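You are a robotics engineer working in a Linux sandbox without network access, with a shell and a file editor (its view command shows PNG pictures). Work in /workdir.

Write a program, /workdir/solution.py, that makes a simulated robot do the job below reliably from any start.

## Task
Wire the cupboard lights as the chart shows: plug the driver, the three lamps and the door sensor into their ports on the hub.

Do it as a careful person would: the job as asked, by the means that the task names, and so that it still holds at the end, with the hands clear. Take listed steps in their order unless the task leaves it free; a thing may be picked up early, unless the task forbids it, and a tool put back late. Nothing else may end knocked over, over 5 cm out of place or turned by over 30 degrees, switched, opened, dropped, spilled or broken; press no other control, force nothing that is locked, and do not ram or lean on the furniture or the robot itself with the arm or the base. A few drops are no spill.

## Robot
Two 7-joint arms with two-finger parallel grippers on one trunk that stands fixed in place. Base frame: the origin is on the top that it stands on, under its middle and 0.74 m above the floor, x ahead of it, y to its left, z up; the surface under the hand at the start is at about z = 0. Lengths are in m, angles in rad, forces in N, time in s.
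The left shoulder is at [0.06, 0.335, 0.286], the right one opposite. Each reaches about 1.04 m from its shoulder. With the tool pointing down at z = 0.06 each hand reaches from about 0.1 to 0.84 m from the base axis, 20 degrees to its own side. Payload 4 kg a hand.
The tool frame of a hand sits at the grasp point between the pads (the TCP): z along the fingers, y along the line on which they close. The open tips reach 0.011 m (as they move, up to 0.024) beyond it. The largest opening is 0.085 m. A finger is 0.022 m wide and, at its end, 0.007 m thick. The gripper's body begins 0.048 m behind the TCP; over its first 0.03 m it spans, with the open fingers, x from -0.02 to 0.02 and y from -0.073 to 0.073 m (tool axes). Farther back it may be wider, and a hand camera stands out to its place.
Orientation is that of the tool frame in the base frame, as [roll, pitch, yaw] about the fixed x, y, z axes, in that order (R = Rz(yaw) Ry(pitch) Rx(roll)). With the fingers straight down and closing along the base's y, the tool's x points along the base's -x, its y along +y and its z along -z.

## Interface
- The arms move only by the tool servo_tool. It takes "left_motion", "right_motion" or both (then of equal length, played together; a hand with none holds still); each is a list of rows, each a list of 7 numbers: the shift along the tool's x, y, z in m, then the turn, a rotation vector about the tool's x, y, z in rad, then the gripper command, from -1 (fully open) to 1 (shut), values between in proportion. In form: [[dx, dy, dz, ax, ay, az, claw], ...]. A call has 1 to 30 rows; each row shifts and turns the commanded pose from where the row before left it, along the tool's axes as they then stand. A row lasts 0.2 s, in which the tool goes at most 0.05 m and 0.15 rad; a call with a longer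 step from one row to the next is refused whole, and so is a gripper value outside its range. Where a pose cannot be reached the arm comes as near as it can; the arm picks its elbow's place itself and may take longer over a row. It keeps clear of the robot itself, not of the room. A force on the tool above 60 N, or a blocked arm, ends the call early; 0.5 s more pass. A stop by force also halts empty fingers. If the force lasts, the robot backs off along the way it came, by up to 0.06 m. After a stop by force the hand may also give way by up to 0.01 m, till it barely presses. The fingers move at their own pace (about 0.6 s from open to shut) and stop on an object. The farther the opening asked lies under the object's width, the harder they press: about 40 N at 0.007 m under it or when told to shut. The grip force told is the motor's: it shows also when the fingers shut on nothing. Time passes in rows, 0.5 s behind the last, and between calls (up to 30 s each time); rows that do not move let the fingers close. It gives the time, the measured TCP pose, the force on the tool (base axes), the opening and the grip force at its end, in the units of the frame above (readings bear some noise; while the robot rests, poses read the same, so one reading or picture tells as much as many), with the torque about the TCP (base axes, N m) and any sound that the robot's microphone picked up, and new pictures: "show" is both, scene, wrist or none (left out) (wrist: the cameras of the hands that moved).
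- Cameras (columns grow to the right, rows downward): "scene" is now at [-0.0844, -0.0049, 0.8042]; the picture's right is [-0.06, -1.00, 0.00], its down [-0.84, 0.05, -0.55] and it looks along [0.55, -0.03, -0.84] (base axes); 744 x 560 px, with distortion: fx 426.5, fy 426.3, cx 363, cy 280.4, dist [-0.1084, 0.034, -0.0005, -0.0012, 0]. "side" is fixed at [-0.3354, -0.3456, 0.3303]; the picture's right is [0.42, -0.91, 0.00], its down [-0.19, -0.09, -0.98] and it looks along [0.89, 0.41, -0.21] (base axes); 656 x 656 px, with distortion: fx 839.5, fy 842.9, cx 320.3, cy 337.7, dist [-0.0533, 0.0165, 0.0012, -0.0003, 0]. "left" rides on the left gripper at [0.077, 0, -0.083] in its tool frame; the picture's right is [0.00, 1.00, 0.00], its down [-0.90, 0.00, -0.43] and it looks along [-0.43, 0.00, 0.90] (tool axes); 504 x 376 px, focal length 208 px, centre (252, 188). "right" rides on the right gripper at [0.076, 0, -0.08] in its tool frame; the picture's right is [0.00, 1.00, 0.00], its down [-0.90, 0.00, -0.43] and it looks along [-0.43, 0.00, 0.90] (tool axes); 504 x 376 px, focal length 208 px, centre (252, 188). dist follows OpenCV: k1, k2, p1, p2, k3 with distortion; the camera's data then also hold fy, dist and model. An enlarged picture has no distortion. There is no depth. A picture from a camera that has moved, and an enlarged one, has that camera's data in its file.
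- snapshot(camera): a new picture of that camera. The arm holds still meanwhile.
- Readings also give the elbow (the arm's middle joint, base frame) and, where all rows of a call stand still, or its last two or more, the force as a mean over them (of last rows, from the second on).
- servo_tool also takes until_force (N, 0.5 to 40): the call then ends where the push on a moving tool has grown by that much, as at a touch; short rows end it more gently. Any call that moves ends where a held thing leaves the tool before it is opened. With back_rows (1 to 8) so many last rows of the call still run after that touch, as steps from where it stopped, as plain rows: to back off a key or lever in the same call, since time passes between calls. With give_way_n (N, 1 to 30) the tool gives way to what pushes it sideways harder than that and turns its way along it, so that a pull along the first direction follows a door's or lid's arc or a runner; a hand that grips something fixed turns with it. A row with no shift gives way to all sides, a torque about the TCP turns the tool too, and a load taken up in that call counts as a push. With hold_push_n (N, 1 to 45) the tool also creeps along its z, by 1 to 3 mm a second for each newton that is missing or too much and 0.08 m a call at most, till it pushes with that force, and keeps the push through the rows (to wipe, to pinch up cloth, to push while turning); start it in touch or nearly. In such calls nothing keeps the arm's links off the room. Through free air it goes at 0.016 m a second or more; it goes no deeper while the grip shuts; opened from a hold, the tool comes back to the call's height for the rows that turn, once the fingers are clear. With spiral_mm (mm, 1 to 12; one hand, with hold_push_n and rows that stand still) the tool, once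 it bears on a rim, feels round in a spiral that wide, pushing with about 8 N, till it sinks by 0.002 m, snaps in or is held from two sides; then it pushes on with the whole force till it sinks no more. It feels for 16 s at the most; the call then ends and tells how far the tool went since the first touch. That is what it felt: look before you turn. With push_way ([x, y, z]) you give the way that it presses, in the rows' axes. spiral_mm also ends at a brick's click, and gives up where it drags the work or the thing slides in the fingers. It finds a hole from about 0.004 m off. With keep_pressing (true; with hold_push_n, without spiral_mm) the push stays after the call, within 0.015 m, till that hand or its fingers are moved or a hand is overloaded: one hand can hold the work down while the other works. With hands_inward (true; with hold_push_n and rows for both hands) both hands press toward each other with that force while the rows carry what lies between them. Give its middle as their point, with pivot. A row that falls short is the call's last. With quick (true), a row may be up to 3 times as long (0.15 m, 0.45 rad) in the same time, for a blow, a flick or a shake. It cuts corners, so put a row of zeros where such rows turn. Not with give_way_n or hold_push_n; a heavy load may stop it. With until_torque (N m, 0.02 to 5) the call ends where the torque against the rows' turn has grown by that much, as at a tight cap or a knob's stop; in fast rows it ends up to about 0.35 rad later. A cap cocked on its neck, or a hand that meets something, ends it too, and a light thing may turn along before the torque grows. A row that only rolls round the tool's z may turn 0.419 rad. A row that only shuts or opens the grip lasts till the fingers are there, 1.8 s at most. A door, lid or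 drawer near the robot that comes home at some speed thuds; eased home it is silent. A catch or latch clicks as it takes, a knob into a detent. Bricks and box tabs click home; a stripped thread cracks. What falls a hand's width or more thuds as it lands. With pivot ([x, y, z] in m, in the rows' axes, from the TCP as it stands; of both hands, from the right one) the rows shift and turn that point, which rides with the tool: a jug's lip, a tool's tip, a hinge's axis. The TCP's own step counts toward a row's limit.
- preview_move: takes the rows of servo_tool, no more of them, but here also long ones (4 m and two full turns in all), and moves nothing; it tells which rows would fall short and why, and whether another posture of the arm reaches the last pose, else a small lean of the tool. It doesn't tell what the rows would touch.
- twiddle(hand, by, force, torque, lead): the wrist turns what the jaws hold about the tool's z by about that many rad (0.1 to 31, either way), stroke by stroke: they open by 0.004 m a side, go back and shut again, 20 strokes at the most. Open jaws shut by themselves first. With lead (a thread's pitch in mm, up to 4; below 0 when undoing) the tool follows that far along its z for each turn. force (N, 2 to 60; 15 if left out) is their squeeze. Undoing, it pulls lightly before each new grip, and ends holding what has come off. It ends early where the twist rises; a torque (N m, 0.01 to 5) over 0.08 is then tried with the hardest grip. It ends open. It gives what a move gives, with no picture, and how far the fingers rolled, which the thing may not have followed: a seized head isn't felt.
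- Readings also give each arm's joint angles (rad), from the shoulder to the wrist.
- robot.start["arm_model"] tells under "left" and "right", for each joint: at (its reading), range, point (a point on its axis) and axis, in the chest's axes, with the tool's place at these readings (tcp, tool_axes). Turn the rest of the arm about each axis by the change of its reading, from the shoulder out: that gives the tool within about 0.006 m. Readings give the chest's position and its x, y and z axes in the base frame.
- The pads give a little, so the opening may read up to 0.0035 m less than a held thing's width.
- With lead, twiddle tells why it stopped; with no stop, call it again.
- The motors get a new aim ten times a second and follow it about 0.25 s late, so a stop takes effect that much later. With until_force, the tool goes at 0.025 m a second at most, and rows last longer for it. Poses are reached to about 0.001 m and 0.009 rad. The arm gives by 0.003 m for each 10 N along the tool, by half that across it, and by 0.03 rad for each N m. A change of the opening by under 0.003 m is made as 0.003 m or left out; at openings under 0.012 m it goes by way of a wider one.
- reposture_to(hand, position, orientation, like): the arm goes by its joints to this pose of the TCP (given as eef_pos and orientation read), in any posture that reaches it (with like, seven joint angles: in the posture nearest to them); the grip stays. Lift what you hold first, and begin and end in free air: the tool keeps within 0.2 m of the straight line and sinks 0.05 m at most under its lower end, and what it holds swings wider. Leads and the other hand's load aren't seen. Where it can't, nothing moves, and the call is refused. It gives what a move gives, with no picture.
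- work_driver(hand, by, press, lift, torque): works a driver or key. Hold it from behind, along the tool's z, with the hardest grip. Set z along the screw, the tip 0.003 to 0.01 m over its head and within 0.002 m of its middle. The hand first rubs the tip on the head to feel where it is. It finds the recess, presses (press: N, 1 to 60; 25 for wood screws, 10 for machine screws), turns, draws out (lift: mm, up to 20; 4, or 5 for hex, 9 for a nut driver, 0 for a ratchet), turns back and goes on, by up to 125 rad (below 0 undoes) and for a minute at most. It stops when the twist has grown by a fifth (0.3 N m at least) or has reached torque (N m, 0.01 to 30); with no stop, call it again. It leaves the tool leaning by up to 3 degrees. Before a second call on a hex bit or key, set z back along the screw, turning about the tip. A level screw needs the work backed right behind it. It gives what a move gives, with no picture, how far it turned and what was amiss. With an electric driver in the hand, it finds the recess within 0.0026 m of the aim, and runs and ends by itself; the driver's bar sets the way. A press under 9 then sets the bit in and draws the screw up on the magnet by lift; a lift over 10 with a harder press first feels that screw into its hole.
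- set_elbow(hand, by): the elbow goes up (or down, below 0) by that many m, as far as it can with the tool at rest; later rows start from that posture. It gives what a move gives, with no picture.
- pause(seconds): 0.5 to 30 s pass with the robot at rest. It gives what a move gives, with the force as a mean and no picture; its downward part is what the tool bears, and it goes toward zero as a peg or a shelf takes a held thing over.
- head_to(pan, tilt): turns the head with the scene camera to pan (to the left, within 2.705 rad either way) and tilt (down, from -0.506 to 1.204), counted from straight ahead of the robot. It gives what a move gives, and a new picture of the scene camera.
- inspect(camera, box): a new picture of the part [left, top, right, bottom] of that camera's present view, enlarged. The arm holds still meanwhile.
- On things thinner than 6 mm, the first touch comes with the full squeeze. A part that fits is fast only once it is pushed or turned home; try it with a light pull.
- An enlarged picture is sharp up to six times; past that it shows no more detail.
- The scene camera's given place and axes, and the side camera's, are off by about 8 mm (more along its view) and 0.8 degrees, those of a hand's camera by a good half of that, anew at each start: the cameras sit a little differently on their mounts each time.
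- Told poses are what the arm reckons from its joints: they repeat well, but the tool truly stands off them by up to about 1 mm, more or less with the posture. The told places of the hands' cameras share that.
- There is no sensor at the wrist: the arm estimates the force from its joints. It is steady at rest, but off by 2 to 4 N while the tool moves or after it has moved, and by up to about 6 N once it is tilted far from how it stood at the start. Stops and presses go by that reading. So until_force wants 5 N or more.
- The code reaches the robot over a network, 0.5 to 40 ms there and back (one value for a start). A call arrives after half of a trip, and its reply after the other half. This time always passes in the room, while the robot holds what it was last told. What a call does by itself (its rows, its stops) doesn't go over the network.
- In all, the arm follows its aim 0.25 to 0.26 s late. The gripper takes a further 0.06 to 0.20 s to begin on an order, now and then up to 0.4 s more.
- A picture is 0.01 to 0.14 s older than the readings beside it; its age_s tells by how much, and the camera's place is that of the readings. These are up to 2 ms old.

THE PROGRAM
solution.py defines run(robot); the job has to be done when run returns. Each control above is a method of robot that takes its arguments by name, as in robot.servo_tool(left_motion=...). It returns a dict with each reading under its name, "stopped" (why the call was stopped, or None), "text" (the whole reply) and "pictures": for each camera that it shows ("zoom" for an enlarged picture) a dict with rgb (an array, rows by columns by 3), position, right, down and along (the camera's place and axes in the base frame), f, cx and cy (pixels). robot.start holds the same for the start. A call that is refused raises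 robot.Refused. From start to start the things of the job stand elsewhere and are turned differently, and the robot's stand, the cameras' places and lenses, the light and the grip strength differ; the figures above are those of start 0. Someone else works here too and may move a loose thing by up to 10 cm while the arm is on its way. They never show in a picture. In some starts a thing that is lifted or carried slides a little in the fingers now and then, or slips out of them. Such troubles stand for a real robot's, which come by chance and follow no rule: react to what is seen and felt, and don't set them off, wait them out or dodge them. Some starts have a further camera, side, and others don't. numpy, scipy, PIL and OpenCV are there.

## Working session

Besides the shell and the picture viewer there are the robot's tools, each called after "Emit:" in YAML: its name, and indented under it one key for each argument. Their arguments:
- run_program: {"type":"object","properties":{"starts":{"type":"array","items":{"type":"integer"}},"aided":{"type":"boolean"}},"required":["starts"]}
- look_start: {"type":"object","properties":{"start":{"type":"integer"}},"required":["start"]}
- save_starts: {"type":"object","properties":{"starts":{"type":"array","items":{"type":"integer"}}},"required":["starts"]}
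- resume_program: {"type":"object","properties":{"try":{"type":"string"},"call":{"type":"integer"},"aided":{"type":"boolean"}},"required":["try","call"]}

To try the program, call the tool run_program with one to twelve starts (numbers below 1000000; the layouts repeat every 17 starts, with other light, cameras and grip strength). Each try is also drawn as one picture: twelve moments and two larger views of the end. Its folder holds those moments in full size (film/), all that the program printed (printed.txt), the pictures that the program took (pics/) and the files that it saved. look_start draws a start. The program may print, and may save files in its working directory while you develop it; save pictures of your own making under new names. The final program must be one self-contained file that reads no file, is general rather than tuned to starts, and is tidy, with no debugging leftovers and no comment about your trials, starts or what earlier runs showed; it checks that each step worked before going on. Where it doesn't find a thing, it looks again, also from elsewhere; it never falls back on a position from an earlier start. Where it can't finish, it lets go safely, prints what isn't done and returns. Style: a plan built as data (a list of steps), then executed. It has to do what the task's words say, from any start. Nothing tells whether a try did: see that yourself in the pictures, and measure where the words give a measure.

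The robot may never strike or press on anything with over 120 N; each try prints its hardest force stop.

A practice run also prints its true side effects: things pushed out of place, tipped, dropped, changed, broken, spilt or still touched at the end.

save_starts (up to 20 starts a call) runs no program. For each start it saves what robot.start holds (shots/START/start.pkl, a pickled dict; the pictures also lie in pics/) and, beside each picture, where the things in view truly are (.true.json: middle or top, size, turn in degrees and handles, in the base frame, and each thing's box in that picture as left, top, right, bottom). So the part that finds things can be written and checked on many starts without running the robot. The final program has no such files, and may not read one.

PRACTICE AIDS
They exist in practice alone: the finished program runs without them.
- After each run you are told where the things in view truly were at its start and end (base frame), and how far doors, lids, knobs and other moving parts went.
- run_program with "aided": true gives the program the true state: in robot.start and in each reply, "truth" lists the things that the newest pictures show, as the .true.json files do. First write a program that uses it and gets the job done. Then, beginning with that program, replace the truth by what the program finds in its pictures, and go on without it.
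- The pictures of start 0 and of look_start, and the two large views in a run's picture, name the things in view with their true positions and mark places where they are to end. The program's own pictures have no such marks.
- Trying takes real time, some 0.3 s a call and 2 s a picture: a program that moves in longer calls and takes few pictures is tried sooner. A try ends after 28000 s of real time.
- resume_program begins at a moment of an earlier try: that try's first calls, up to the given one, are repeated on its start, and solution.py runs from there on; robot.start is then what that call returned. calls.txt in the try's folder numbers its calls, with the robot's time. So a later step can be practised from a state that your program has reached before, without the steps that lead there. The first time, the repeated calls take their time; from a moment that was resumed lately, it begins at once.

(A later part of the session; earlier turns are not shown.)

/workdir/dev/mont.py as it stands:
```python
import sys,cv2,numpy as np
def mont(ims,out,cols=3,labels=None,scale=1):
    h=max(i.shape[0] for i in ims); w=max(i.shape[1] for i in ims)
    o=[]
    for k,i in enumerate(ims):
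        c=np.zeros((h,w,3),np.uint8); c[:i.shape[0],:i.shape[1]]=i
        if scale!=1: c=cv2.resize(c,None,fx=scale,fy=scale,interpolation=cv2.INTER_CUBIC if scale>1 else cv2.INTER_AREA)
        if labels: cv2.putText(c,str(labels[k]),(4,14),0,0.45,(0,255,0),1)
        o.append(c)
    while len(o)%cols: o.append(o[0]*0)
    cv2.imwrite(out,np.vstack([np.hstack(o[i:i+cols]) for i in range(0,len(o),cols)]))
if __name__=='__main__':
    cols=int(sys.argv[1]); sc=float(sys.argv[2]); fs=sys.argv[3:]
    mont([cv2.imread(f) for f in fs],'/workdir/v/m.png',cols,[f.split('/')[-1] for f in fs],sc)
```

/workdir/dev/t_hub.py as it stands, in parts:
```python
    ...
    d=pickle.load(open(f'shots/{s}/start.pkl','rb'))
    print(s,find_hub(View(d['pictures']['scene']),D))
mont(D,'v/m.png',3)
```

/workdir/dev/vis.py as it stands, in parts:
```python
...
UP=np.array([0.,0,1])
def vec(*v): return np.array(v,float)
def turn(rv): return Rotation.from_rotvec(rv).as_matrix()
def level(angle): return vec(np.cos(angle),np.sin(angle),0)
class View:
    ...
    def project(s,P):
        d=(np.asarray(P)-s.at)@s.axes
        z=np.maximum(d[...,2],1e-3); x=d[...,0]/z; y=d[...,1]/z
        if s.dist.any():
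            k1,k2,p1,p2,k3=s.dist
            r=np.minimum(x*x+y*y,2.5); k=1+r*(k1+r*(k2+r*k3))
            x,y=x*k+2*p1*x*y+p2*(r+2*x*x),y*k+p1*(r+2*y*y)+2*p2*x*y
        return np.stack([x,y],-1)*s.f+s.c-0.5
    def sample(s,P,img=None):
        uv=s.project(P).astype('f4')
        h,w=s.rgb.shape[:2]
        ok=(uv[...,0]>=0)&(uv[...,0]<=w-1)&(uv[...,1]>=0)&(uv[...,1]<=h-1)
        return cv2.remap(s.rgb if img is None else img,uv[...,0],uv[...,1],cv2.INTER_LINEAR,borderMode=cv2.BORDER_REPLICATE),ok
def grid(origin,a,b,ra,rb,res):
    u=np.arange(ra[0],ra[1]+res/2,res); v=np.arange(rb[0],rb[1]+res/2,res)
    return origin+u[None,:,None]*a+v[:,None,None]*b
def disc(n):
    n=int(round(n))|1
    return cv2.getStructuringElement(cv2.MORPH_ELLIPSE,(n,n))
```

Emit:
run_program:
  starts: [0,1,2,14]
  aided: true

```text
start 0: the program ran to its end; ended at 29 s after 31 calls; force stops 0; side effects: none; picture: runs/003_start0/film.png
truly, at the start (base frame, m): driver lead middle [0.139, -0.021, 0.02]; driver plug middle [0.187, -0.087, 0.025], turned -91.0 degrees; left lamp lead middle [0.362, 0.03, 0.02]; left lamp plug middle [0.266, -0.051, 0.025], turned 178.0 degrees; middle lamp lead middle [0.635, 0.041, 0.02]; middle lamp plug middle [0.589, -0.093, 0.025], turned -179.0 degrees; right lamp lead middle [0.799, -0.021, 0.02]; right lamp plug middle [0.704, -0.075, 0.025], turned 173.0 degrees; sensor lead middle [0.927, -0.041, 0.02]; sensor plug middle [0.786, -0.1, 0.025], turned 80.0 degrees; wiring chart middle [0.556, 0.244, 0.133], turned 3.0 degrees
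truly, at the end (base frame, m): driver lead middle [0.139, -0.021, 0.02]; driver plug middle [0.187, -0.087, 0.025], turned -91.0 degrees; left lamp lead middle [0.362, 0.03, 0.02]; left lamp plug middle [0.266, -0.051, 0.025], turned 178.0 degrees; middle lamp lead middle [0.635, 0.041, 0.02]; middle lamp plug middle [0.589, -0.093, 0.025], turned -179.0 degrees; right lamp lead middle [0.799, -0.021, 0.02]; right lamp plug middle [0.704, -0.075, 0.025], turned 173.0 degrees; sensor lead middle [0.927, -0.041, 0.02]; sensor plug middle [0.786, -0.1, 0.025], turned 80.0 degrees; wiring chart middle [0.556, 0.244, 0.133], turned 3.0 degrees
 t 3.0 p [0.4294, -0.1203, 0.2001] o [-3.141, 0.005, 1.565] F [-0.1, -1.1, -1.1] w 0.0851 0.1 q [0.126, 0.449, -0.557, 1.726, 0.274, 1.047, 0.789] None dt 2.1
0 t 4.1 p [0.4257, -0.1242, 0.1197] o [-3.138, -0.003, 1.576] F [-0.2, 0.1, -1.2] w 0.0851 0.0 q [0.157, 0.56, -0.503, 1.861, 0.354, 0.812, 0.733] None dt 0.8
1 t 5.1 p [0.4253, -0.0477, 0.1286] o [3.138, 0.0, 1.569] F [-0.6, -0.9, -0.2] w 0.0851 0.0 q [0.339, 0.616, -0.487, 1.71, 0.356, 0.901, 0.597] None dt 0.7
2 t 6.5 p [0.4246, -0.0799, 0.1499] o [3.138, -0.445, 1.574] F [-0.6, 0.2, -0.1] w 0.0851 0.1 q [-0.286, 0.6, -0.855, 1.976, 0.077, 0.545, 1.082] None dt 0.9
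3 t 9.4 p [0.3501, -0.0495, 0.1602] o [-3.138, 0.002, 0.0] F [0.2, -0.7, 0.4] w 0.0851 0.0 q [0.696, 0.403, -0.089, 1.874, 0.042, 0.864, -0.806] None dt 1.9
4 t 12.4 p [0.4258, -0.0471, 0.1374] o [3.14, -0.002, -1.573] F [0.2, 0.3, -1.5] w 0.0851 0.0 q [0.873, 0.557, 0.323, 1.714, -0.215, 0.908, -2.033] None dt 1.9
5 t 13.9 p [0.4238, -0.1188, 0.1091] o [-3.141, 0.509, -1.567] F [-1.4, -0.2, -0.5] w 0.0851 0.0 q [-0.122, 0.564, -0.387, 2.079, -0.632, 0.517, -1.216] None dt 1.1
6 t 14.9 p [0.3656, -0.105, 0.0972] o [3.141, 0.518, -1.571] F [-1.0, -0.6, -1.2] w 0.0851 0.2 q [-0.169, 0.557, -0.529, 2.262, -0.775, 0.328, -1.112] None dt 0.7
7 t 16.0 p [0.4846, -0.1038, 0.0968] o [3.136, 0.518, -1.569] F [-0.8, -0.6, -0.8] w 0.0851 0.2 q [-0.037, 0.668, -0.297, 1.88, -0.602, 0.604, -1.258] None dt 0.9
8 t 17.6 p [0.407, -0.1004, 0.1167] o [-3.135, 0.344, -2.101] F [-1.8, -0.9, -1.3] w 0.0851 0.1 q [0.497, 0.387, 0.066, 2.203, -0.691, 0.335, -1.909] None dt 1.2
9 t 19.8 p [0.4436, -0.101, 0.1163] o [3.141, 0.344, -1.044] F [-0.8, -0.5, -0.6] w 0.0851 0.1 q [0.223, 0.607, -0.122, 1.765, -0.349, 0.876, -1.131] None dt 1.4
 t 21.7 p [0.4999, -0.0308, 0.3042] o [3.14, 0.682, -1.569] F [-4.1, -2.4, -0.2] w 0.0851 0.1 q [0.14, 0.412, -0.129, 1.583, -0.705, 1.079, -1.499] None dt 0.8
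 t 25.3 p [0.2655, -0.012, 0.145] o [3.136, 0.0, -1.573] F [-1.1, 0.7, -0.4] w 0.0851 0.1 q [0.997, 0.382, 0.007, 1.972, -0.009, 0.791, -2.555] None dt 2.0
 t 28.5 p [0.7066, -0.1004, 0.1458] o [3.141, 0.006, 0.003] F [-0.4, -1.7, -1.2] w 0.0851 0.0 q [0.262, 1.115, -0.335, 0.541, 0.297, 1.515, -0.429] None dt 2.1

start 1: the program ran to its end; ended at 29 s after 31 calls; force stops 0; side effects: none; picture: runs/003_start1/film.png
truly, at the start (base frame, m): driver lead middle [0.148, -0.034, 0.02]; driver plug middle [0.208, -0.101, 0.025], turned -86.0 degrees; left lamp lead middle [0.355, 0.021, 0.02]; left lamp plug middle [0.251, -0.073, 0.025], turned 177.0 degrees; middle lamp lead middle [0.649, 0.059, 0.02]; middle lamp plug middle [0.621, -0.076, 0.025], turned 176.0 degrees; right lamp lead middle [0.77, -0.018, 0.02]; right lamp plug middle [0.658, -0.057, 0.025], turned 179.0 degrees; sensor lead middle [0.925, -0.036, 0.02]; sensor plug middle [0.778, -0.084, 0.025], turned 86.0 degrees; wiring chart middle [0.47, 0.27, 0.133], turned -9.0 degrees
truly, at the end (base frame, m): driver lead middle [0.148, -0.034, 0.02]; driver plug middle [0.208, -0.101, 0.025], turned -86.0 degrees; left lamp lead middle [0.355, 0.021, 0.02]; left lamp plug middle [0.251, -0.073, 0.025], turned 177.0 degrees; middle lamp lead middle [0.649, 0.059, 0.02]; middle lamp plug middle [0.621, -0.076, 0.025], turned 176.0 degrees; right lamp lead middle [0.77, -0.018, 0.02]; right lamp plug middle [0.658, -0.057, 0.025], turned 179.0 degrees; sensor lead middle [0.925, -0.036, 0.02]; sensor plug middle [0.778, -0.084, 0.025], turned 86.0 degrees; wiring chart middle [0.47, 0.27, 0.133], turned -9.0 degrees
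 t 3.0 p [0.4299, -0.1198, 0.2002] o [3.14, 0.005, 1.567] F [-1.4, -1.3, -0.7] w 0.0853 0.1 q [0.108, 0.456, -0.583, 1.724, 0.288, 1.051, 0.778] None dt 1.9
0 t 4.2 p [0.4241, -0.1244, 0.1192] o [-3.138, -0.004, 1.578] F [-0.4, -0.3, -0.5] w 0.0853 0.0 q [0.143, 0.564, -0.525, 1.864, 0.372, 0.812, 0.717] None dt 0.9
1 t 5.2 p [0.4259, -0.0478, 0.1292] o [-3.138, 0.0, 1.569] F [0.2, -0.1, -1.7] w 0.0853 0.0 q [0.319, 0.625, -0.511, 1.703, 0.367, 0.913, 0.59] None dt 0.6
2 t 6.6 p [0.4242, -0.0793, 0.1498] o [3.138, -0.447, 1.575] F [-0.7, -1.1, -3.0] w 0.0853 0.0 q [-0.297, 0.609, -0.874, 1.976, 0.101, 0.545, 1.059] None dt 0.9
3 t 9.5 p [0.3507, -0.0504, 0.1598] o [3.141, 0.002, -0.007] F [-0.2, -0.1, -0.3] w 0.0853 0.0 q [0.684, 0.407, -0.103, 1.871, 0.051, 0.867, -0.819] None dt 1.8
4 t 12.5 p [0.4253, -0.046, 0.138] o [-3.14, 0.002, -1.569] F [-0.7, 0.2, -0.1] w 0.0853 0.1 q [0.864, 0.553, 0.309, 1.717, -0.206, 0.901, -2.039] None dt 1.8
5 t 14.0 p [0.4252, -0.1197, 0.1086] o [-3.136, 0.509, -1.564] F [-1.0, -1.5, -0.8] w 0.0853 0.0 q [-0.138, 0.569, -0.408, 2.079, -0.614, 0.504, -1.227] None dt 1.1
6 t 15.0 p [0.3646, -0.1039, 0.0975] o [3.134, 0.517, -1.578] F [0.1, -1.8, -2.1] w 0.0853 0.0 q [-0.171, 0.559, -0.538, 2.258, -0.749, 0.33, -1.148] None dt 0.8
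7 t 16.4 p [0.4853, -0.104, 0.0973] o [-3.141, 0.52, -1.571] F [-1.0, -0.8, -1.9] w 0.0853 0.1 q [-0.051, 0.67, -0.318, 1.883, -0.588, 0.59, -1.272] None dt 1.0
8 t 17.9 p [0.4069, -0.1003, 0.117] o [-3.134, 0.338, -2.089] F [-1.0, -0.4, -1.1] w 0.0853 0.0 q [0.49, 0.387, 0.061, 2.196, -0.668, 0.344, -1.92] None dt 1.2
9 t 20.2 p [0.443, -0.102, 0.1152] o [3.136, 0.344, -1.052] F [0.3, -1.3, -2.8] w 0.0853 0.0 q [0.215, 0.611, -0.134, 1.766, -0.342, 0.871, -1.145] None dt 1.6
 t 22.0 p [0.4993, -0.031, 0.3055] o [-3.136, 0.693, -1.571] F [0.4, -1.0, -1.2] w 0.0853 0.1 q [0.12, 0.405, -0.148, 1.595, -0.71, 1.065, -1.494] None dt 1.1
 t 25.4 p [0.2506, -0.0326, 0.1444] o [-3.141, -0.005, -1.572] F [-1.2, 0.0, -1.1] w 0.0853 0.1 q [0.99, 0.337, -0.014, 2.049, 0.01, 0.759, -2.581] None dt 2.1
 t 28.5 p [0.6981, -0.0836, 0.1447] o [-3.138, 0.005, 0.003] F [-0.8, 0.2, -0.3] w 0.0853 0.1 q [0.281, 1.108, -0.347, 0.564, 0.304, 1.501, -0.461] None dt 1.9

start 2: the program ran to its end; ended at 29 s after 31 calls; force stops 0; side effects: none; picture: runs/003_start2/film.png
truly, at the start (base frame, m): driver lead middle [0.131, -0.007, 0.02]; driver plug middle [0.166, -0.06, 0.025], turned -82.0 degrees; left lamp lead middle [0.352, 0.025, 0.02]; left lamp plug middle [0.258, -0.063, 0.025], turned -171.0 degrees; middle lamp lead middle [0.645, 0.067, 0.02]; middle lamp plug middle [0.621, -0.061, 0.025], turned -175.0 degrees; right lamp lead middle [0.791, -0.02, 0.02]; right lamp plug middle [0.691, -0.063, 0.025], turned 175.0 degrees; sensor lead middle [0.903, -0.052, 0.02]; sensor plug middle [0.728, -0.119, 0.025], turned 86.0 degrees; wiring chart middle [0.489, 0.292, 0.133], turned -6.0 degrees
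truly, at the end (base frame, m): driver lead middle [0.131, -0.007, 0.02]; driver plug middle [0.166, -0.06, 0.025], turned -82.0 degrees; left lamp lead middle [0.352, 0.025, 0.02]; left lamp plug middle [0.258, -0.063, 0.025], turned -171.0 degrees; middle lamp lead middle [0.645, 0.067, 0.02]; middle lamp plug middle [0.621, -0.061, 0.025], turned -175.0 degrees; right lamp lead middle [0.791, -0.02, 0.02]; right lamp plug middle [0.691, -0.063, 0.025], turned 175.0 degrees; sensor lead middle [0.903, -0.052, 0.02]; sensor plug middle [0.728, -0.119, 0.025], turned 86.0 degrees; wiring chart middle [0.489, 0.292, 0.133], turned -6.0 degrees
 t 3.0 p [0.4305, -0.12, 0.1994] o [-3.138, 0.005, 1.569] F [0.4, -2.3, 0.2] w 0.0852 0.0 q [0.113, 0.459, -0.576, 1.719, 0.283, 1.054, 0.785] None dt 2.2
0 t 3.9 p [0.4249, -0.1249, 0.1197] o [3.138, -0.002, 1.571] F [-0.6, 0.4, 0.1] w 0.0852 0.1 q [0.152, 0.559, -0.515, 1.868, 0.37, 0.806, 0.712] None dt 0.7
1 t 5.0 p [0.4251, -0.048, 0.1288] o [3.136, 0.0, 1.571] F [0.6, -1.9, -0.1] w 0.0852 0.0 q [0.328, 0.618, -0.503, 1.712, 0.368, 0.902, 0.586] None dt 0.7
2 t 6.4 p [0.4258, -0.0792, 0.1506] o [3.141, -0.443, 1.573] F [0.4, -1.9, -0.2] w 0.0852 0.0 q [-0.29, 0.607, -0.866, 1.967, 0.093, 0.555, 1.066] None dt 1.1
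3 t 9.4 p [0.35, -0.0502, 0.1601] o [-3.14, 0.003, -0.002] F [2.1, -1.3, 0.3] w 0.0852 0.1 q [0.684, 0.405, -0.105, 1.873, 0.051, 0.867, -0.815] None dt 1.9
4 t 12.4 p [0.4254, -0.046, 0.1367] o [3.138, 0.003, -1.572] F [-0.3, 0.2, -0.1] w 0.0852 0.2 q [0.86, 0.557, 0.309, 1.716, -0.211, 0.902, -2.039] None dt 1.9
5 t 13.9 p [0.4249, -0.1203, 0.1096] o [-3.138, 0.515, -1.566] F [1.6, 0.9, 0.1] w 0.0852 0.1 q [-0.145, 0.567, -0.408, 2.079, -0.621, 0.511, -1.216] None dt 1.1
6 t 15.0 p [0.3644, -0.1047, 0.097] o [3.138, 0.515, -1.574] F [1.7, -1.4, 0.8] w 0.0852 0.0 q [-0.168, 0.557, -0.534, 2.26, -0.752, 0.326, -1.143] None dt 0.8
7 t 16.4 p [0.4849, -0.1034, 0.0972] o [-3.142, 0.515, -1.569] F [0.4, -1.1, 1.3] w 0.0852 0.1 q [-0.042, 0.668, -0.309, 1.881, -0.588, 0.593, -1.274] None dt 1.0
8 t 17.8 p [0.4072, -0.1011, 0.1167] o [-3.14, 0.34, -2.1] F [1.3, -0.9, -0.3] w 0.0852 0.0 q [0.45, 0.389, 0.014, 2.196, -0.63, 0.333, -1.963] None dt 1.1
9 t 20.0 p [0.4433, -0.1009, 0.1164] o [-3.14, 0.337, -1.042] F [-0.5, -0.7, 0.6] w 0.0852 0.0 q [0.185, 0.611, -0.187, 1.765, -0.298, 0.859, -1.178] None dt 1.5
 t 21.9 p [0.5004, -0.0311, 0.3046] o [3.134, 0.689, -1.578] F [0.9, -1.9, -0.4] w 0.0852 0.1 q [0.084, 0.419, -0.204, 1.581, -0.679, 1.061, -1.524] None dt 0.9
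 t 25.4 p [0.2574, -0.0242, 0.1436] o [-3.138, 0.0, -1.565] F [0.5, 0.2, -1.0] w 0.0852 0.2 q [0.956, 0.358, -0.052, 2.023, 0.031, 0.761, -2.592] None dt 2.0
 t 28.5 p [0.6481, -0.1197, 0.1441] o [3.138, 0.007, 0.0] F [-0.5, -0.3, -0.1] w 0.0852 0.1 q [0.183, 0.929, -0.394, 0.979, 0.326, 1.295, -0.522] None dt 2.0

start 14: the program ran to its end; ended at 28 s after 31 calls; force stops 0; side effects: none; picture: runs/003_start14/film.png
truly, at the start (base frame, m): driver lead middle [0.132, -0.012, 0.02]; driver plug middle [0.168, -0.068, 0.025], turned -81.0 degrees; left lamp lead middle [0.359, 0.02, 0.02]; left lamp plug middle [0.266, -0.078, 0.025], turned -178.0 degrees; middle lamp lead middle [0.651, 0.072, 0.02]; middle lamp plug middle [0.63, -0.059, 0.025], turned 176.0 degrees; right lamp lead middle [0.781, -0.023, 0.02]; right lamp plug middle [0.668, -0.073, 0.025], turned 176.0 degrees; sensor lead middle [0.919, -0.042, 0.02]; sensor plug middle [0.765, -0.117, 0.025], turned 86.0 degrees; wiring chart middle [0.57, 0.282, 0.133], turned 9.0 degrees
truly, at the end (base frame, m): driver lead middle [0.132, -0.012, 0.02]; driver plug middle [0.168, -0.068, 0.025], turned -81.0 degrees; left lamp lead middle [0.359, 0.02, 0.02]; left lamp plug middle [0.266, -0.078, 0.025], turned -178.0 degrees; middle lamp lead middle [0.651, 0.072, 0.02]; middle lamp plug middle [0.63, -0.059, 0.025], turned 176.0 degrees; right lamp lead middle [0.781, -0.023, 0.02]; right lamp plug middle [0.668, -0.073, 0.025], turned 176.0 degrees; sensor lead middle [0.919, -0.042, 0.02]; sensor plug middle [0.765, -0.117, 0.025], turned 86.0 degrees; wiring chart middle [0.57, 0.282, 0.133], turned 9.0 degrees
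 t 3.1 p [0.4299, -0.1202, 0.2004] o [3.14, 0.0, 1.571] F [2.0, 0.5, 1.2] w 0.0853 0.1 q [0.23, 0.419, -0.394, 1.731, 0.185, 1.026, 0.88] None dt 1.9
0 t 4.2 p [0.4242, -0.125, 0.1196] o [-3.14, 0.001, 1.571] F [3.8, 1.7, 1.5] w 0.0853 0.0 q [0.26, 0.531, -0.356, 1.868, 0.251, 0.789, 0.824] None dt 0.8
1 t 5.1 p [0.4251, -0.0472, 0.129] o [3.142, 0.003, 1.571] F [2.4, -0.4, 0.1] w 0.0853 0.1 q [0.426, 0.592, -0.351, 1.709, 0.255, 0.888, 0.686] None dt 0.7
2 t 6.5 p [0.4251, -0.0793, 0.1498] o [3.136, -0.449, 1.576] F [0.9, 2.0, -0.1] w 0.0853 0.1 q [-0.216, 0.559, -0.738, 1.977, -0.084, 0.545, 1.237] None dt 1.0
3 t 9.4 p [0.3499, -0.0508, 0.1602] o [3.138, 0.003, -0.002] F [3.4, 1.3, 0.2] w 0.0853 0.0 q [0.787, 0.401, 0.031, 1.873, -0.016, 0.873, -0.75] None dt 1.9
4 t 12.3 p [0.4254, -0.046, 0.1369] o [3.138, 0.005, -1.573] F [0.0, 0.8, 0.8] w 0.0853 0.0 q [0.935, 0.567, 0.424, 1.719, -0.29, 0.918, -1.965] None dt 1.8
5 t 13.8 p [0.4252, -0.1206, 0.1091] o [-3.138, 0.508, -1.569] F [2.9, 3.9, -0.8] w 0.0853 0.0 q [-0.014, 0.539, -0.232, 2.082, -0.761, 0.567, -1.093] None dt 1.1
6 t 14.7 p [0.365, -0.1031, 0.098] o [3.14, 0.52, -1.573] F [0.6, 2.8, -3.3] w 0.0853 0.0 q [-0.047, 0.522, -0.37, 2.264, -0.937, 0.4, -0.962] None dt 0.7
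7 t 16.0 p [0.4848, -0.1042, 0.0966] o [3.137, 0.512, -1.569] F [0.2, 3.0, -1.1] w 0.0853 0.1 q [0.061, 0.651, -0.159, 1.881, -0.712, 0.651, -1.168] None dt 1.0
8 t 17.4 p [0.4076, -0.1002, 0.1161] o [3.142, 0.347, -2.096] F [2.7, -0.6, -1.6] w 0.0853 0.0 q [0.572, 0.391, 0.173, 2.203, -0.801, 0.375, -1.789] None dt 1.0
9 t 19.7 p [0.4425, -0.1014, 0.1165] o [3.14, 0.337, -1.049] F [1.0, 2.9, 0.3] w 0.0853 0.0 q [0.319, 0.597, 0.016, 1.773, -0.436, 0.897, -1.059] None dt 1.6
 t 21.4 p [0.4995, -0.0317, 0.3047] o [-3.142, 0.682, -1.574] F [0.3, -0.2, -3.7] w 0.0853 0.1 q [0.239, 0.4, 0.017, 1.592, -0.764, 1.11, -1.457] None dt 0.9
 t 24.8 p [0.2656, -0.0384, 0.1446] o [3.138, -0.002, -1.569] F [1.4, -1.0, -0.1] w 0.0853 0.1 q [1.051, 0.34, 0.126, 2.044, -0.063, 0.763, -2.454] None dt 2.1
 t 27.8 p [0.6862, -0.1168, 0.1462] o [-3.138, 0.0, 0.002] F [1.2, -1.7, 1.6] w 0.0853 0.0 q [0.257, 1.005, -0.211, 0.763, 0.18, 1.384, -0.401] None dt 1.9
```

```bash
cd /workdir; python3 dev/mont.py 4 0.9 $(ls runs/003_start14/pics/*.png | grep -v 000_)
```

```text
(no output)
```

View /workdir/v/m.png

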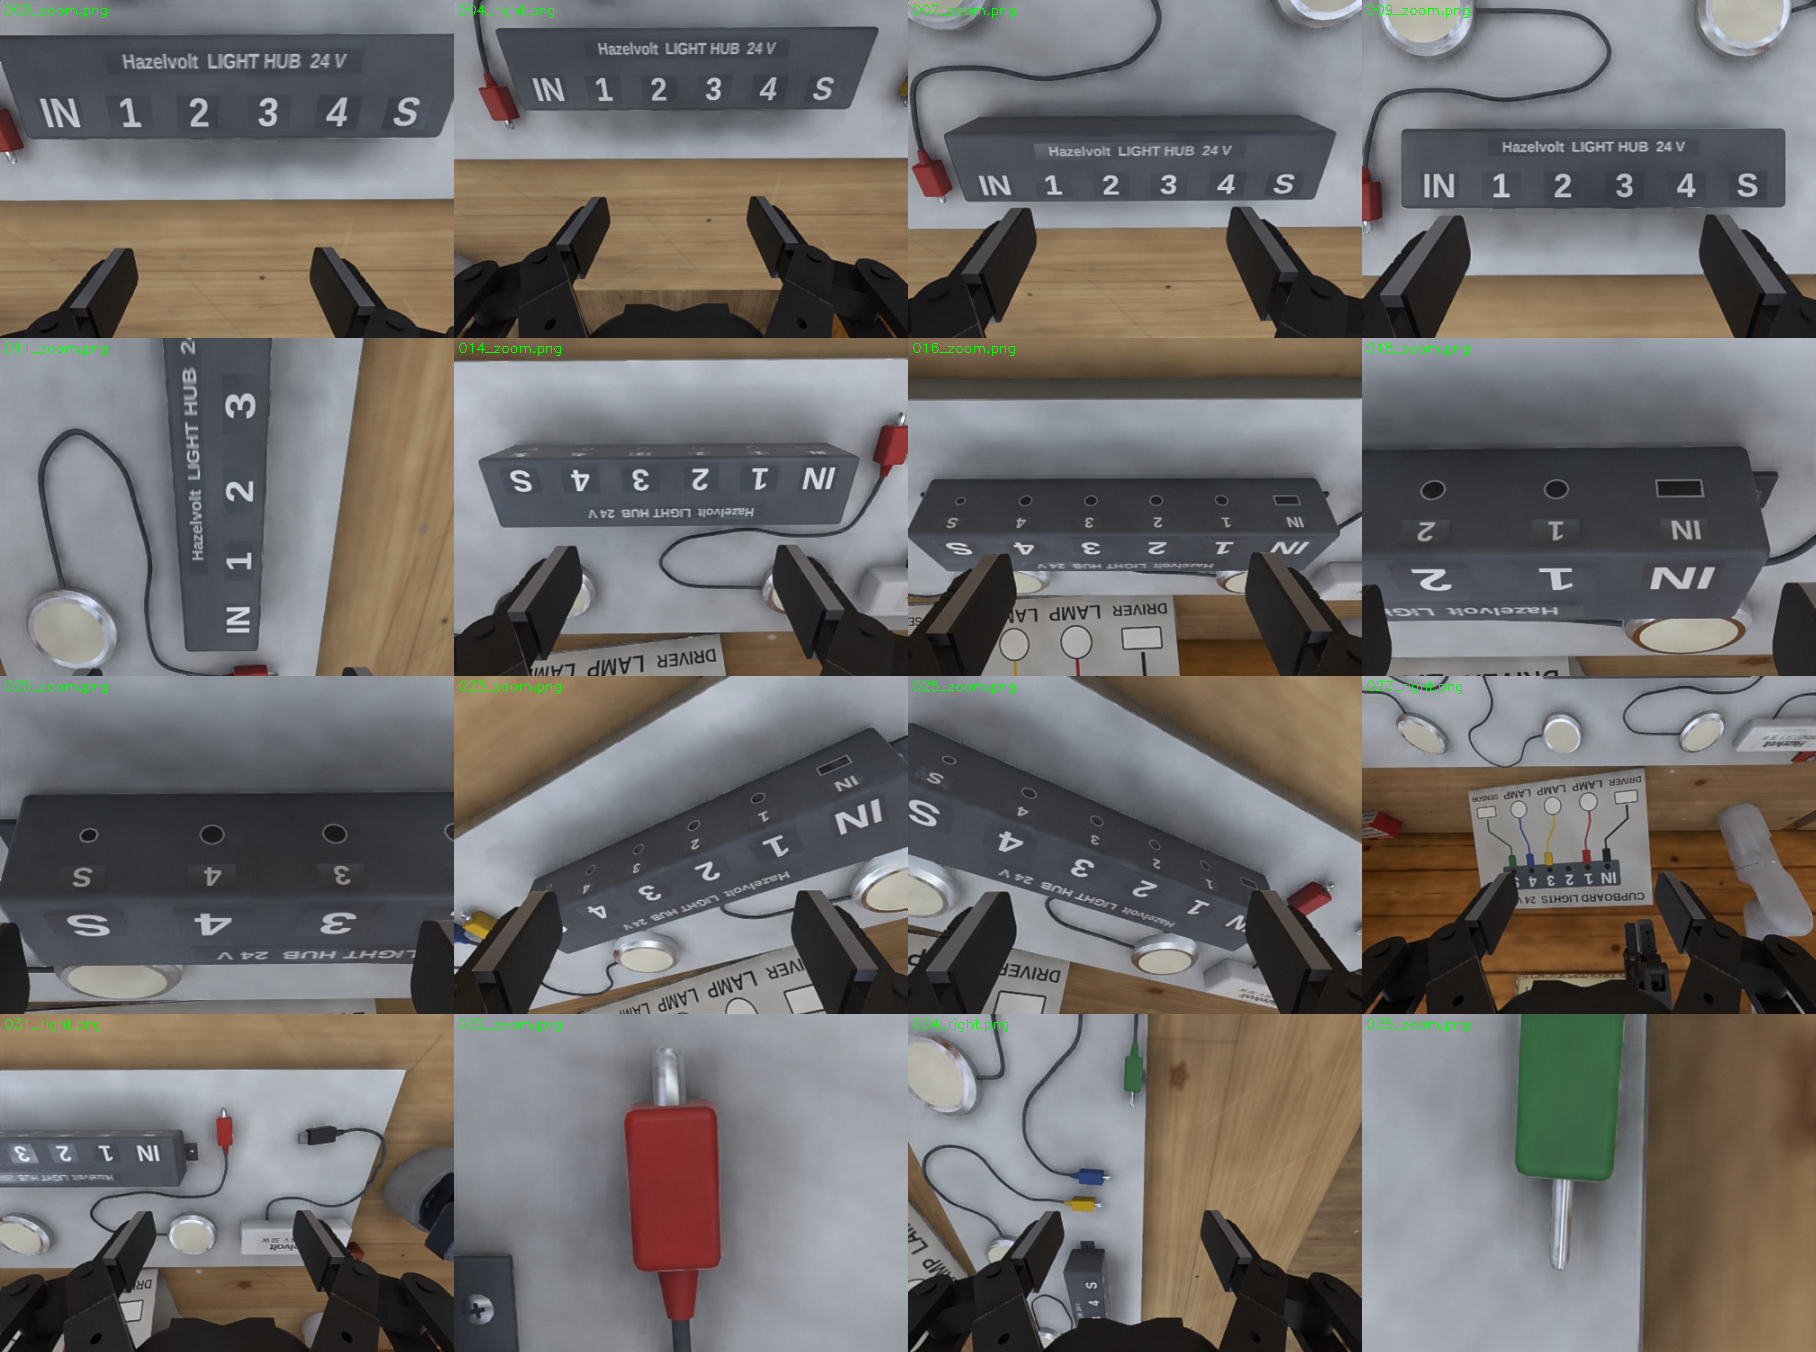

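```bash
cd /workdir; cat > dev/t_ba.py <<'EOF'
import sys,pickle; sys.path.insert(0,'dev')
from vis import *; from mont import mont
import copy
np.set_printoptions(precision=2,suppress=True,linewidth=200)
def load(run,n): return View(list(pickle.load(open(f'runs/{run}/{n}.pkl','rb'))['pictures'].values())[0])
def fixed(v,E):
    w=copy.copy(v); w.at=v.at+v.axes@E[:3]; w.axes=v.axes@turn(E[3:]); return w
PITCH=.038
def strokes(im,res):
    g=im.mean(2)
    return g-cv2.morphologyEx(g,cv2.MORPH_OPEN,disc(.005/res))
def label(v,P,ax,ay,D):
    res=.0002
    G=grid(P,ax,-ay,(-.016,.016),(-.011,.011),res)
    im,ok=v.sample(G)
    if not ok.all(): return None
    s=strokes(cv2.GaussianBlur(im,(0,0),1),res); top=np.percentile(s,98)
    m=(s>.5*top).astype('u1')
    n,lab,st,_=cv2.connectedComponentsWithStats(m)
    keep=[i for i in range(1,n) if .011<st[i,3]*res<.02 and st[i,0]>0 and st[i,1]>0 and st[i,0]+st[i,2]<m.shape[1] and st[i,1]+st[i,3]<m.shape[0]]
    m=np.isin(lab,keep)
    im[m,0]=255; D.append(im[...,::-1].astype('u1'))
    if not keep: return None
    return G[m].mean(0)
def rim(v,P,ax,k,D,reach=.006):
    res=.0001
    G=grid(P,ax,-UP,(-.008-reach,.008+reach),(-.005-reach,.005+reach),res)
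    im,ok=v.sample(G)
    if not ok.all(): return None
    g=im.mean(2)
    x,y=np.meshgrid(np.arange(-80,81)*res,np.arange(-50,51)*res)
    d=np.maximum(abs(x)-.0069,abs(y)-.0031) if k==0 else np.hypot(x,y)-(.0025 if k==5 else .0035)
    T=np.exp(-(d/.0004)**2)-.5*(d<-.0005)
    M=(d<.0014).astype('f4')
    r=cv2.matchTemplate(g.astype('f4'),T.astype('f4'),cv2.TM_CCOEFF_NORMED,mask=M)
    _,b,_,(i,j)=cv2.minMaxLoc(np.nan_to_num(r,posinf=0,neginf=0))
    c=im[j:j+101,i:i+161][...,::-1].copy()*2;c[abs(d)<.00005]=(0,0,255)
    c=c.clip(0,255).astype('u1');cv2.putText(c,'%.2f'%b,(0,10),0,.4,(0,255,0));D.append(c)
    return G[j+50,i+80] if b>.5 else None
for s,h in [(0,(.428,-.07)),(1,(.424,-.05)),(2,(.404,-.064)),(14,(.405,-.06))]:
    V=[load(f'003_start{s}',f'v{i}') for i in range(10)]
    # first guess from the top view
    res=.0005
    G=grid(vec(*h,.058),vec(1,0,0),vec(0,-1,0),(-.15,.15),(-.04,.04),res)
    im,ok=V[2].sample(G); st=strokes(im,res); m=cv2.morphologyEx((st>.5*np.percentile(st,99)).astype('u1'),cv2.MORPH_CLOSE,np.ones((1,9)))
    n,lab,S,C=cv2.connectedComponentsWithStats(m)
    c=sorted([G[int(C[i,1]),int(C[i,0])].tolist() for i in range(1,n) if .012<S[i,3]*res<.02 and S[i,2]*res<.025 and S[i,4]>.3*S[i,2]*S[i,3]])
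    c=np.array(c);print(len(c),np.diff(c[:,0])*1e3)
    c=c[:6]
    ang=np.arctan(np.polyfit(c[:,0],c[:,1],1)[0]); ax=level(ang); ay=np.cross(UP,ax)
    Lb=c.copy(); Pt=np.array([c.mean(0)+ax*(k-2.5)*PITCH-ay*.014-UP*.026 for k in range(6)])
    E=np.zeros(6)
    for it in range(3):
        obs=[];D=[]
        for i,v in enumerate(V):
            w=fixed(v,E)
            for k in range(6):
                if i<5:
                    q=label(w,Lb[k],ax,ay,D)
                    if q is not None: obs.append((i,k,w.project(q)))
                else:
                    q=rim(w,Pt[k],ax,k,D,.008 if it==0 else .003)
                    if q is not None: obs.append((i,6+k,w.project(q)))
        def resid(x):
            W=[fixed(v,x[:6]) for v in V]; P=x[6:].reshape(12,3)
            r=[(W[i].project(P[k])-uv)/W[i].f*np.linalg.norm(P[k]-W[i].at)*1e3 for i,k,uv in obs]
            return np.r_[np.ravel(r),x[:3]/.004*.3,x[3:6]/.008*.3,(P.ravel()-x0[6:])/.05]
        x0=np.r_[E,Lb.ravel(),Pt.ravel()]
        f=least_squares(resid,x0,loss='soft_l1',f_scale=.5,x_scale=.001)
        E=f.x[:6];Lb=f.x[6:24].reshape(6,3);Pt=f.x[24:].reshape(6,3)
        ang=np.arctan(np.polyfit(Pt[:,0],Pt[:,1],1)[0]); ax=level(ang); ay=np.cross(UP,ax)
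    r=f.fun[:2*len(obs)].reshape(-1,2)
    print(s,len(obs),'E',E*1e3,'rms',r.std(),'ang',np.degrees(ang),'centre',Pt.mean(0)*1e3)
    H=np.c_[ax,ay,UP]
    print(((Lb-Pt.mean(0))@H*1e3).T);print(((Pt-Pt.mean(0))@H*1e3).T)
    print(np.array([r[[o[0]==i for o in obs]].mean(0) for i in range(10)]).T)
mont(D,'v/m.png',9)
EOF
python3 dev/t_ba.py
```

```text
6 [36.  36.  36.  36.  35.5]
0 52 E [ -2.38  -2.71 -14.31  -4.27  -0.76  -2.59] rms 0.20787993883510605 ang 0.16721628807130295 centre [430.98 -75.29  37.05]
[[-96.49 -57.78 -19.29  19.41  57.71  95.7 ]
 [ 15.33  14.49  15.06  15.25  14.83  15.2 ]
 [ 21.6   21.67  21.67  21.67  21.56  21.53]]
[[-94.92 -56.97 -18.99  19.    56.94  94.95]
 [ -0.04   0.02   0.09  -0.06  -0.01   0.01]
 [  0.03   0.03  -0.03   0.03  -0.    -0.05]]
[[-0.    0.4  -0.08 -0.14  0.05 -0.22 -0.16 -0.12  0.12  0.06]
 [-0.13  0.1   0.03  0.22 -0.1   0.05 -0.02  0.18 -0.46  0.19]]
6 [41.  41.  41.5 40.5 40.5]
1 51 E [-0.85 -3.78 12.43  1.37  3.17 -0.72] rms 0.08902891861810726 ang 0.0716044495137716 centre [430.84 -74.66  36.13]
[[-95.57 -57.21 -19.02  19.43  57.54  95.06]
 [ 14.61  13.76  14.34  14.55  14.26  14.56]
 [ 22.92  22.94  22.99  22.86  22.78  22.83]]
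[[-94.82 -56.91 -18.97  18.97  56.93  94.8 ]
 [ -0.04   0.     0.06   0.    -0.01  -0.02]
 [ -0.02   0.03  -0.    -0.03  -0.     0.03]]
[[-0.03 -0.03  0.03 -0.08  0.02  0.18 -0.05 -0.01 -0.04 -0.05]
 [ 0.07 -0.   -0.02 -0.1   0.01  0.05 -0.18  0.03  0.1  -0.09]]
6 [39.  39.  39.  39.  38.5]
2 31 E [  9.05  -3.56   0.87  -7.03 -12.64   7.53] rms 0.44634087101332237 ang -0.7723153902138095 centre [422.91 -75.6   32.74]
[[-91.45 -52.21 -13.81  24.82  63.24 100.91]
 [ 16.01  15.25  15.79  16.    15.84  16.18]
 [ 26.82  27.02  26.67  26.72  26.6   26.56]]
[[-89.49 -58.1  -20.1   17.9   55.9   93.9 ]
 [  0.73  -0.56  -0.35  -0.15   0.06   0.27]
 [  3.7   -0.74  -0.74  -0.74  -0.74  -0.74]]
[[ 0.32 -0.07 -0.13 -0.75 -0.04  0.01  0.31   nan -0.19   nan]
 [ 0.03  0.18  0.01 -0.04 -0.2  -0.22  0.17   nan  0.14   nan]]
6 [39.5 39.5 39.5 39.  39. ]
14 52 E [ 1.56  4.23  3.56 -4.61  0.53  7.97] rms 0.14841268561679027 ang -0.2399175766266549 centre [430.78 -74.08  36.94]
[[-95.9  -57.46 -19.16  19.41  57.48  95.13]
 [ 14.73  14.02  14.69  15.02  14.71  15.1 ]
 [ 22.82  22.74  22.87  22.8   22.93  22.95]]
[[-95.08 -57.08 -18.99  19.06  57.08  95.01]
 [ -0.06   0.01   0.18  -0.1   -0.04   0.02]
 [ -0.08  -0.11  -0.24   0.14   0.15   0.14]]
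[[ 0.07 -0.02  0.02  0.    0.01 -0.09 -0.39 -0.03  0.18 -0.  ]
 [ 0.    0.01 -0.02  0.09  0.02  0.09  0.23  0.06 -0.36 -0.01]]/workdir/dev/t_ba.py:76: RuntimeWarning: Mean of empty slice.
  print(np.array([r[[o[0]==i for o in obs]].mean(0) for i in range(10)]).T)
numpy/_core/_methods.py:136: RuntimeWarning: invalid value encountered in divide
  ret = um.true_divide(
```

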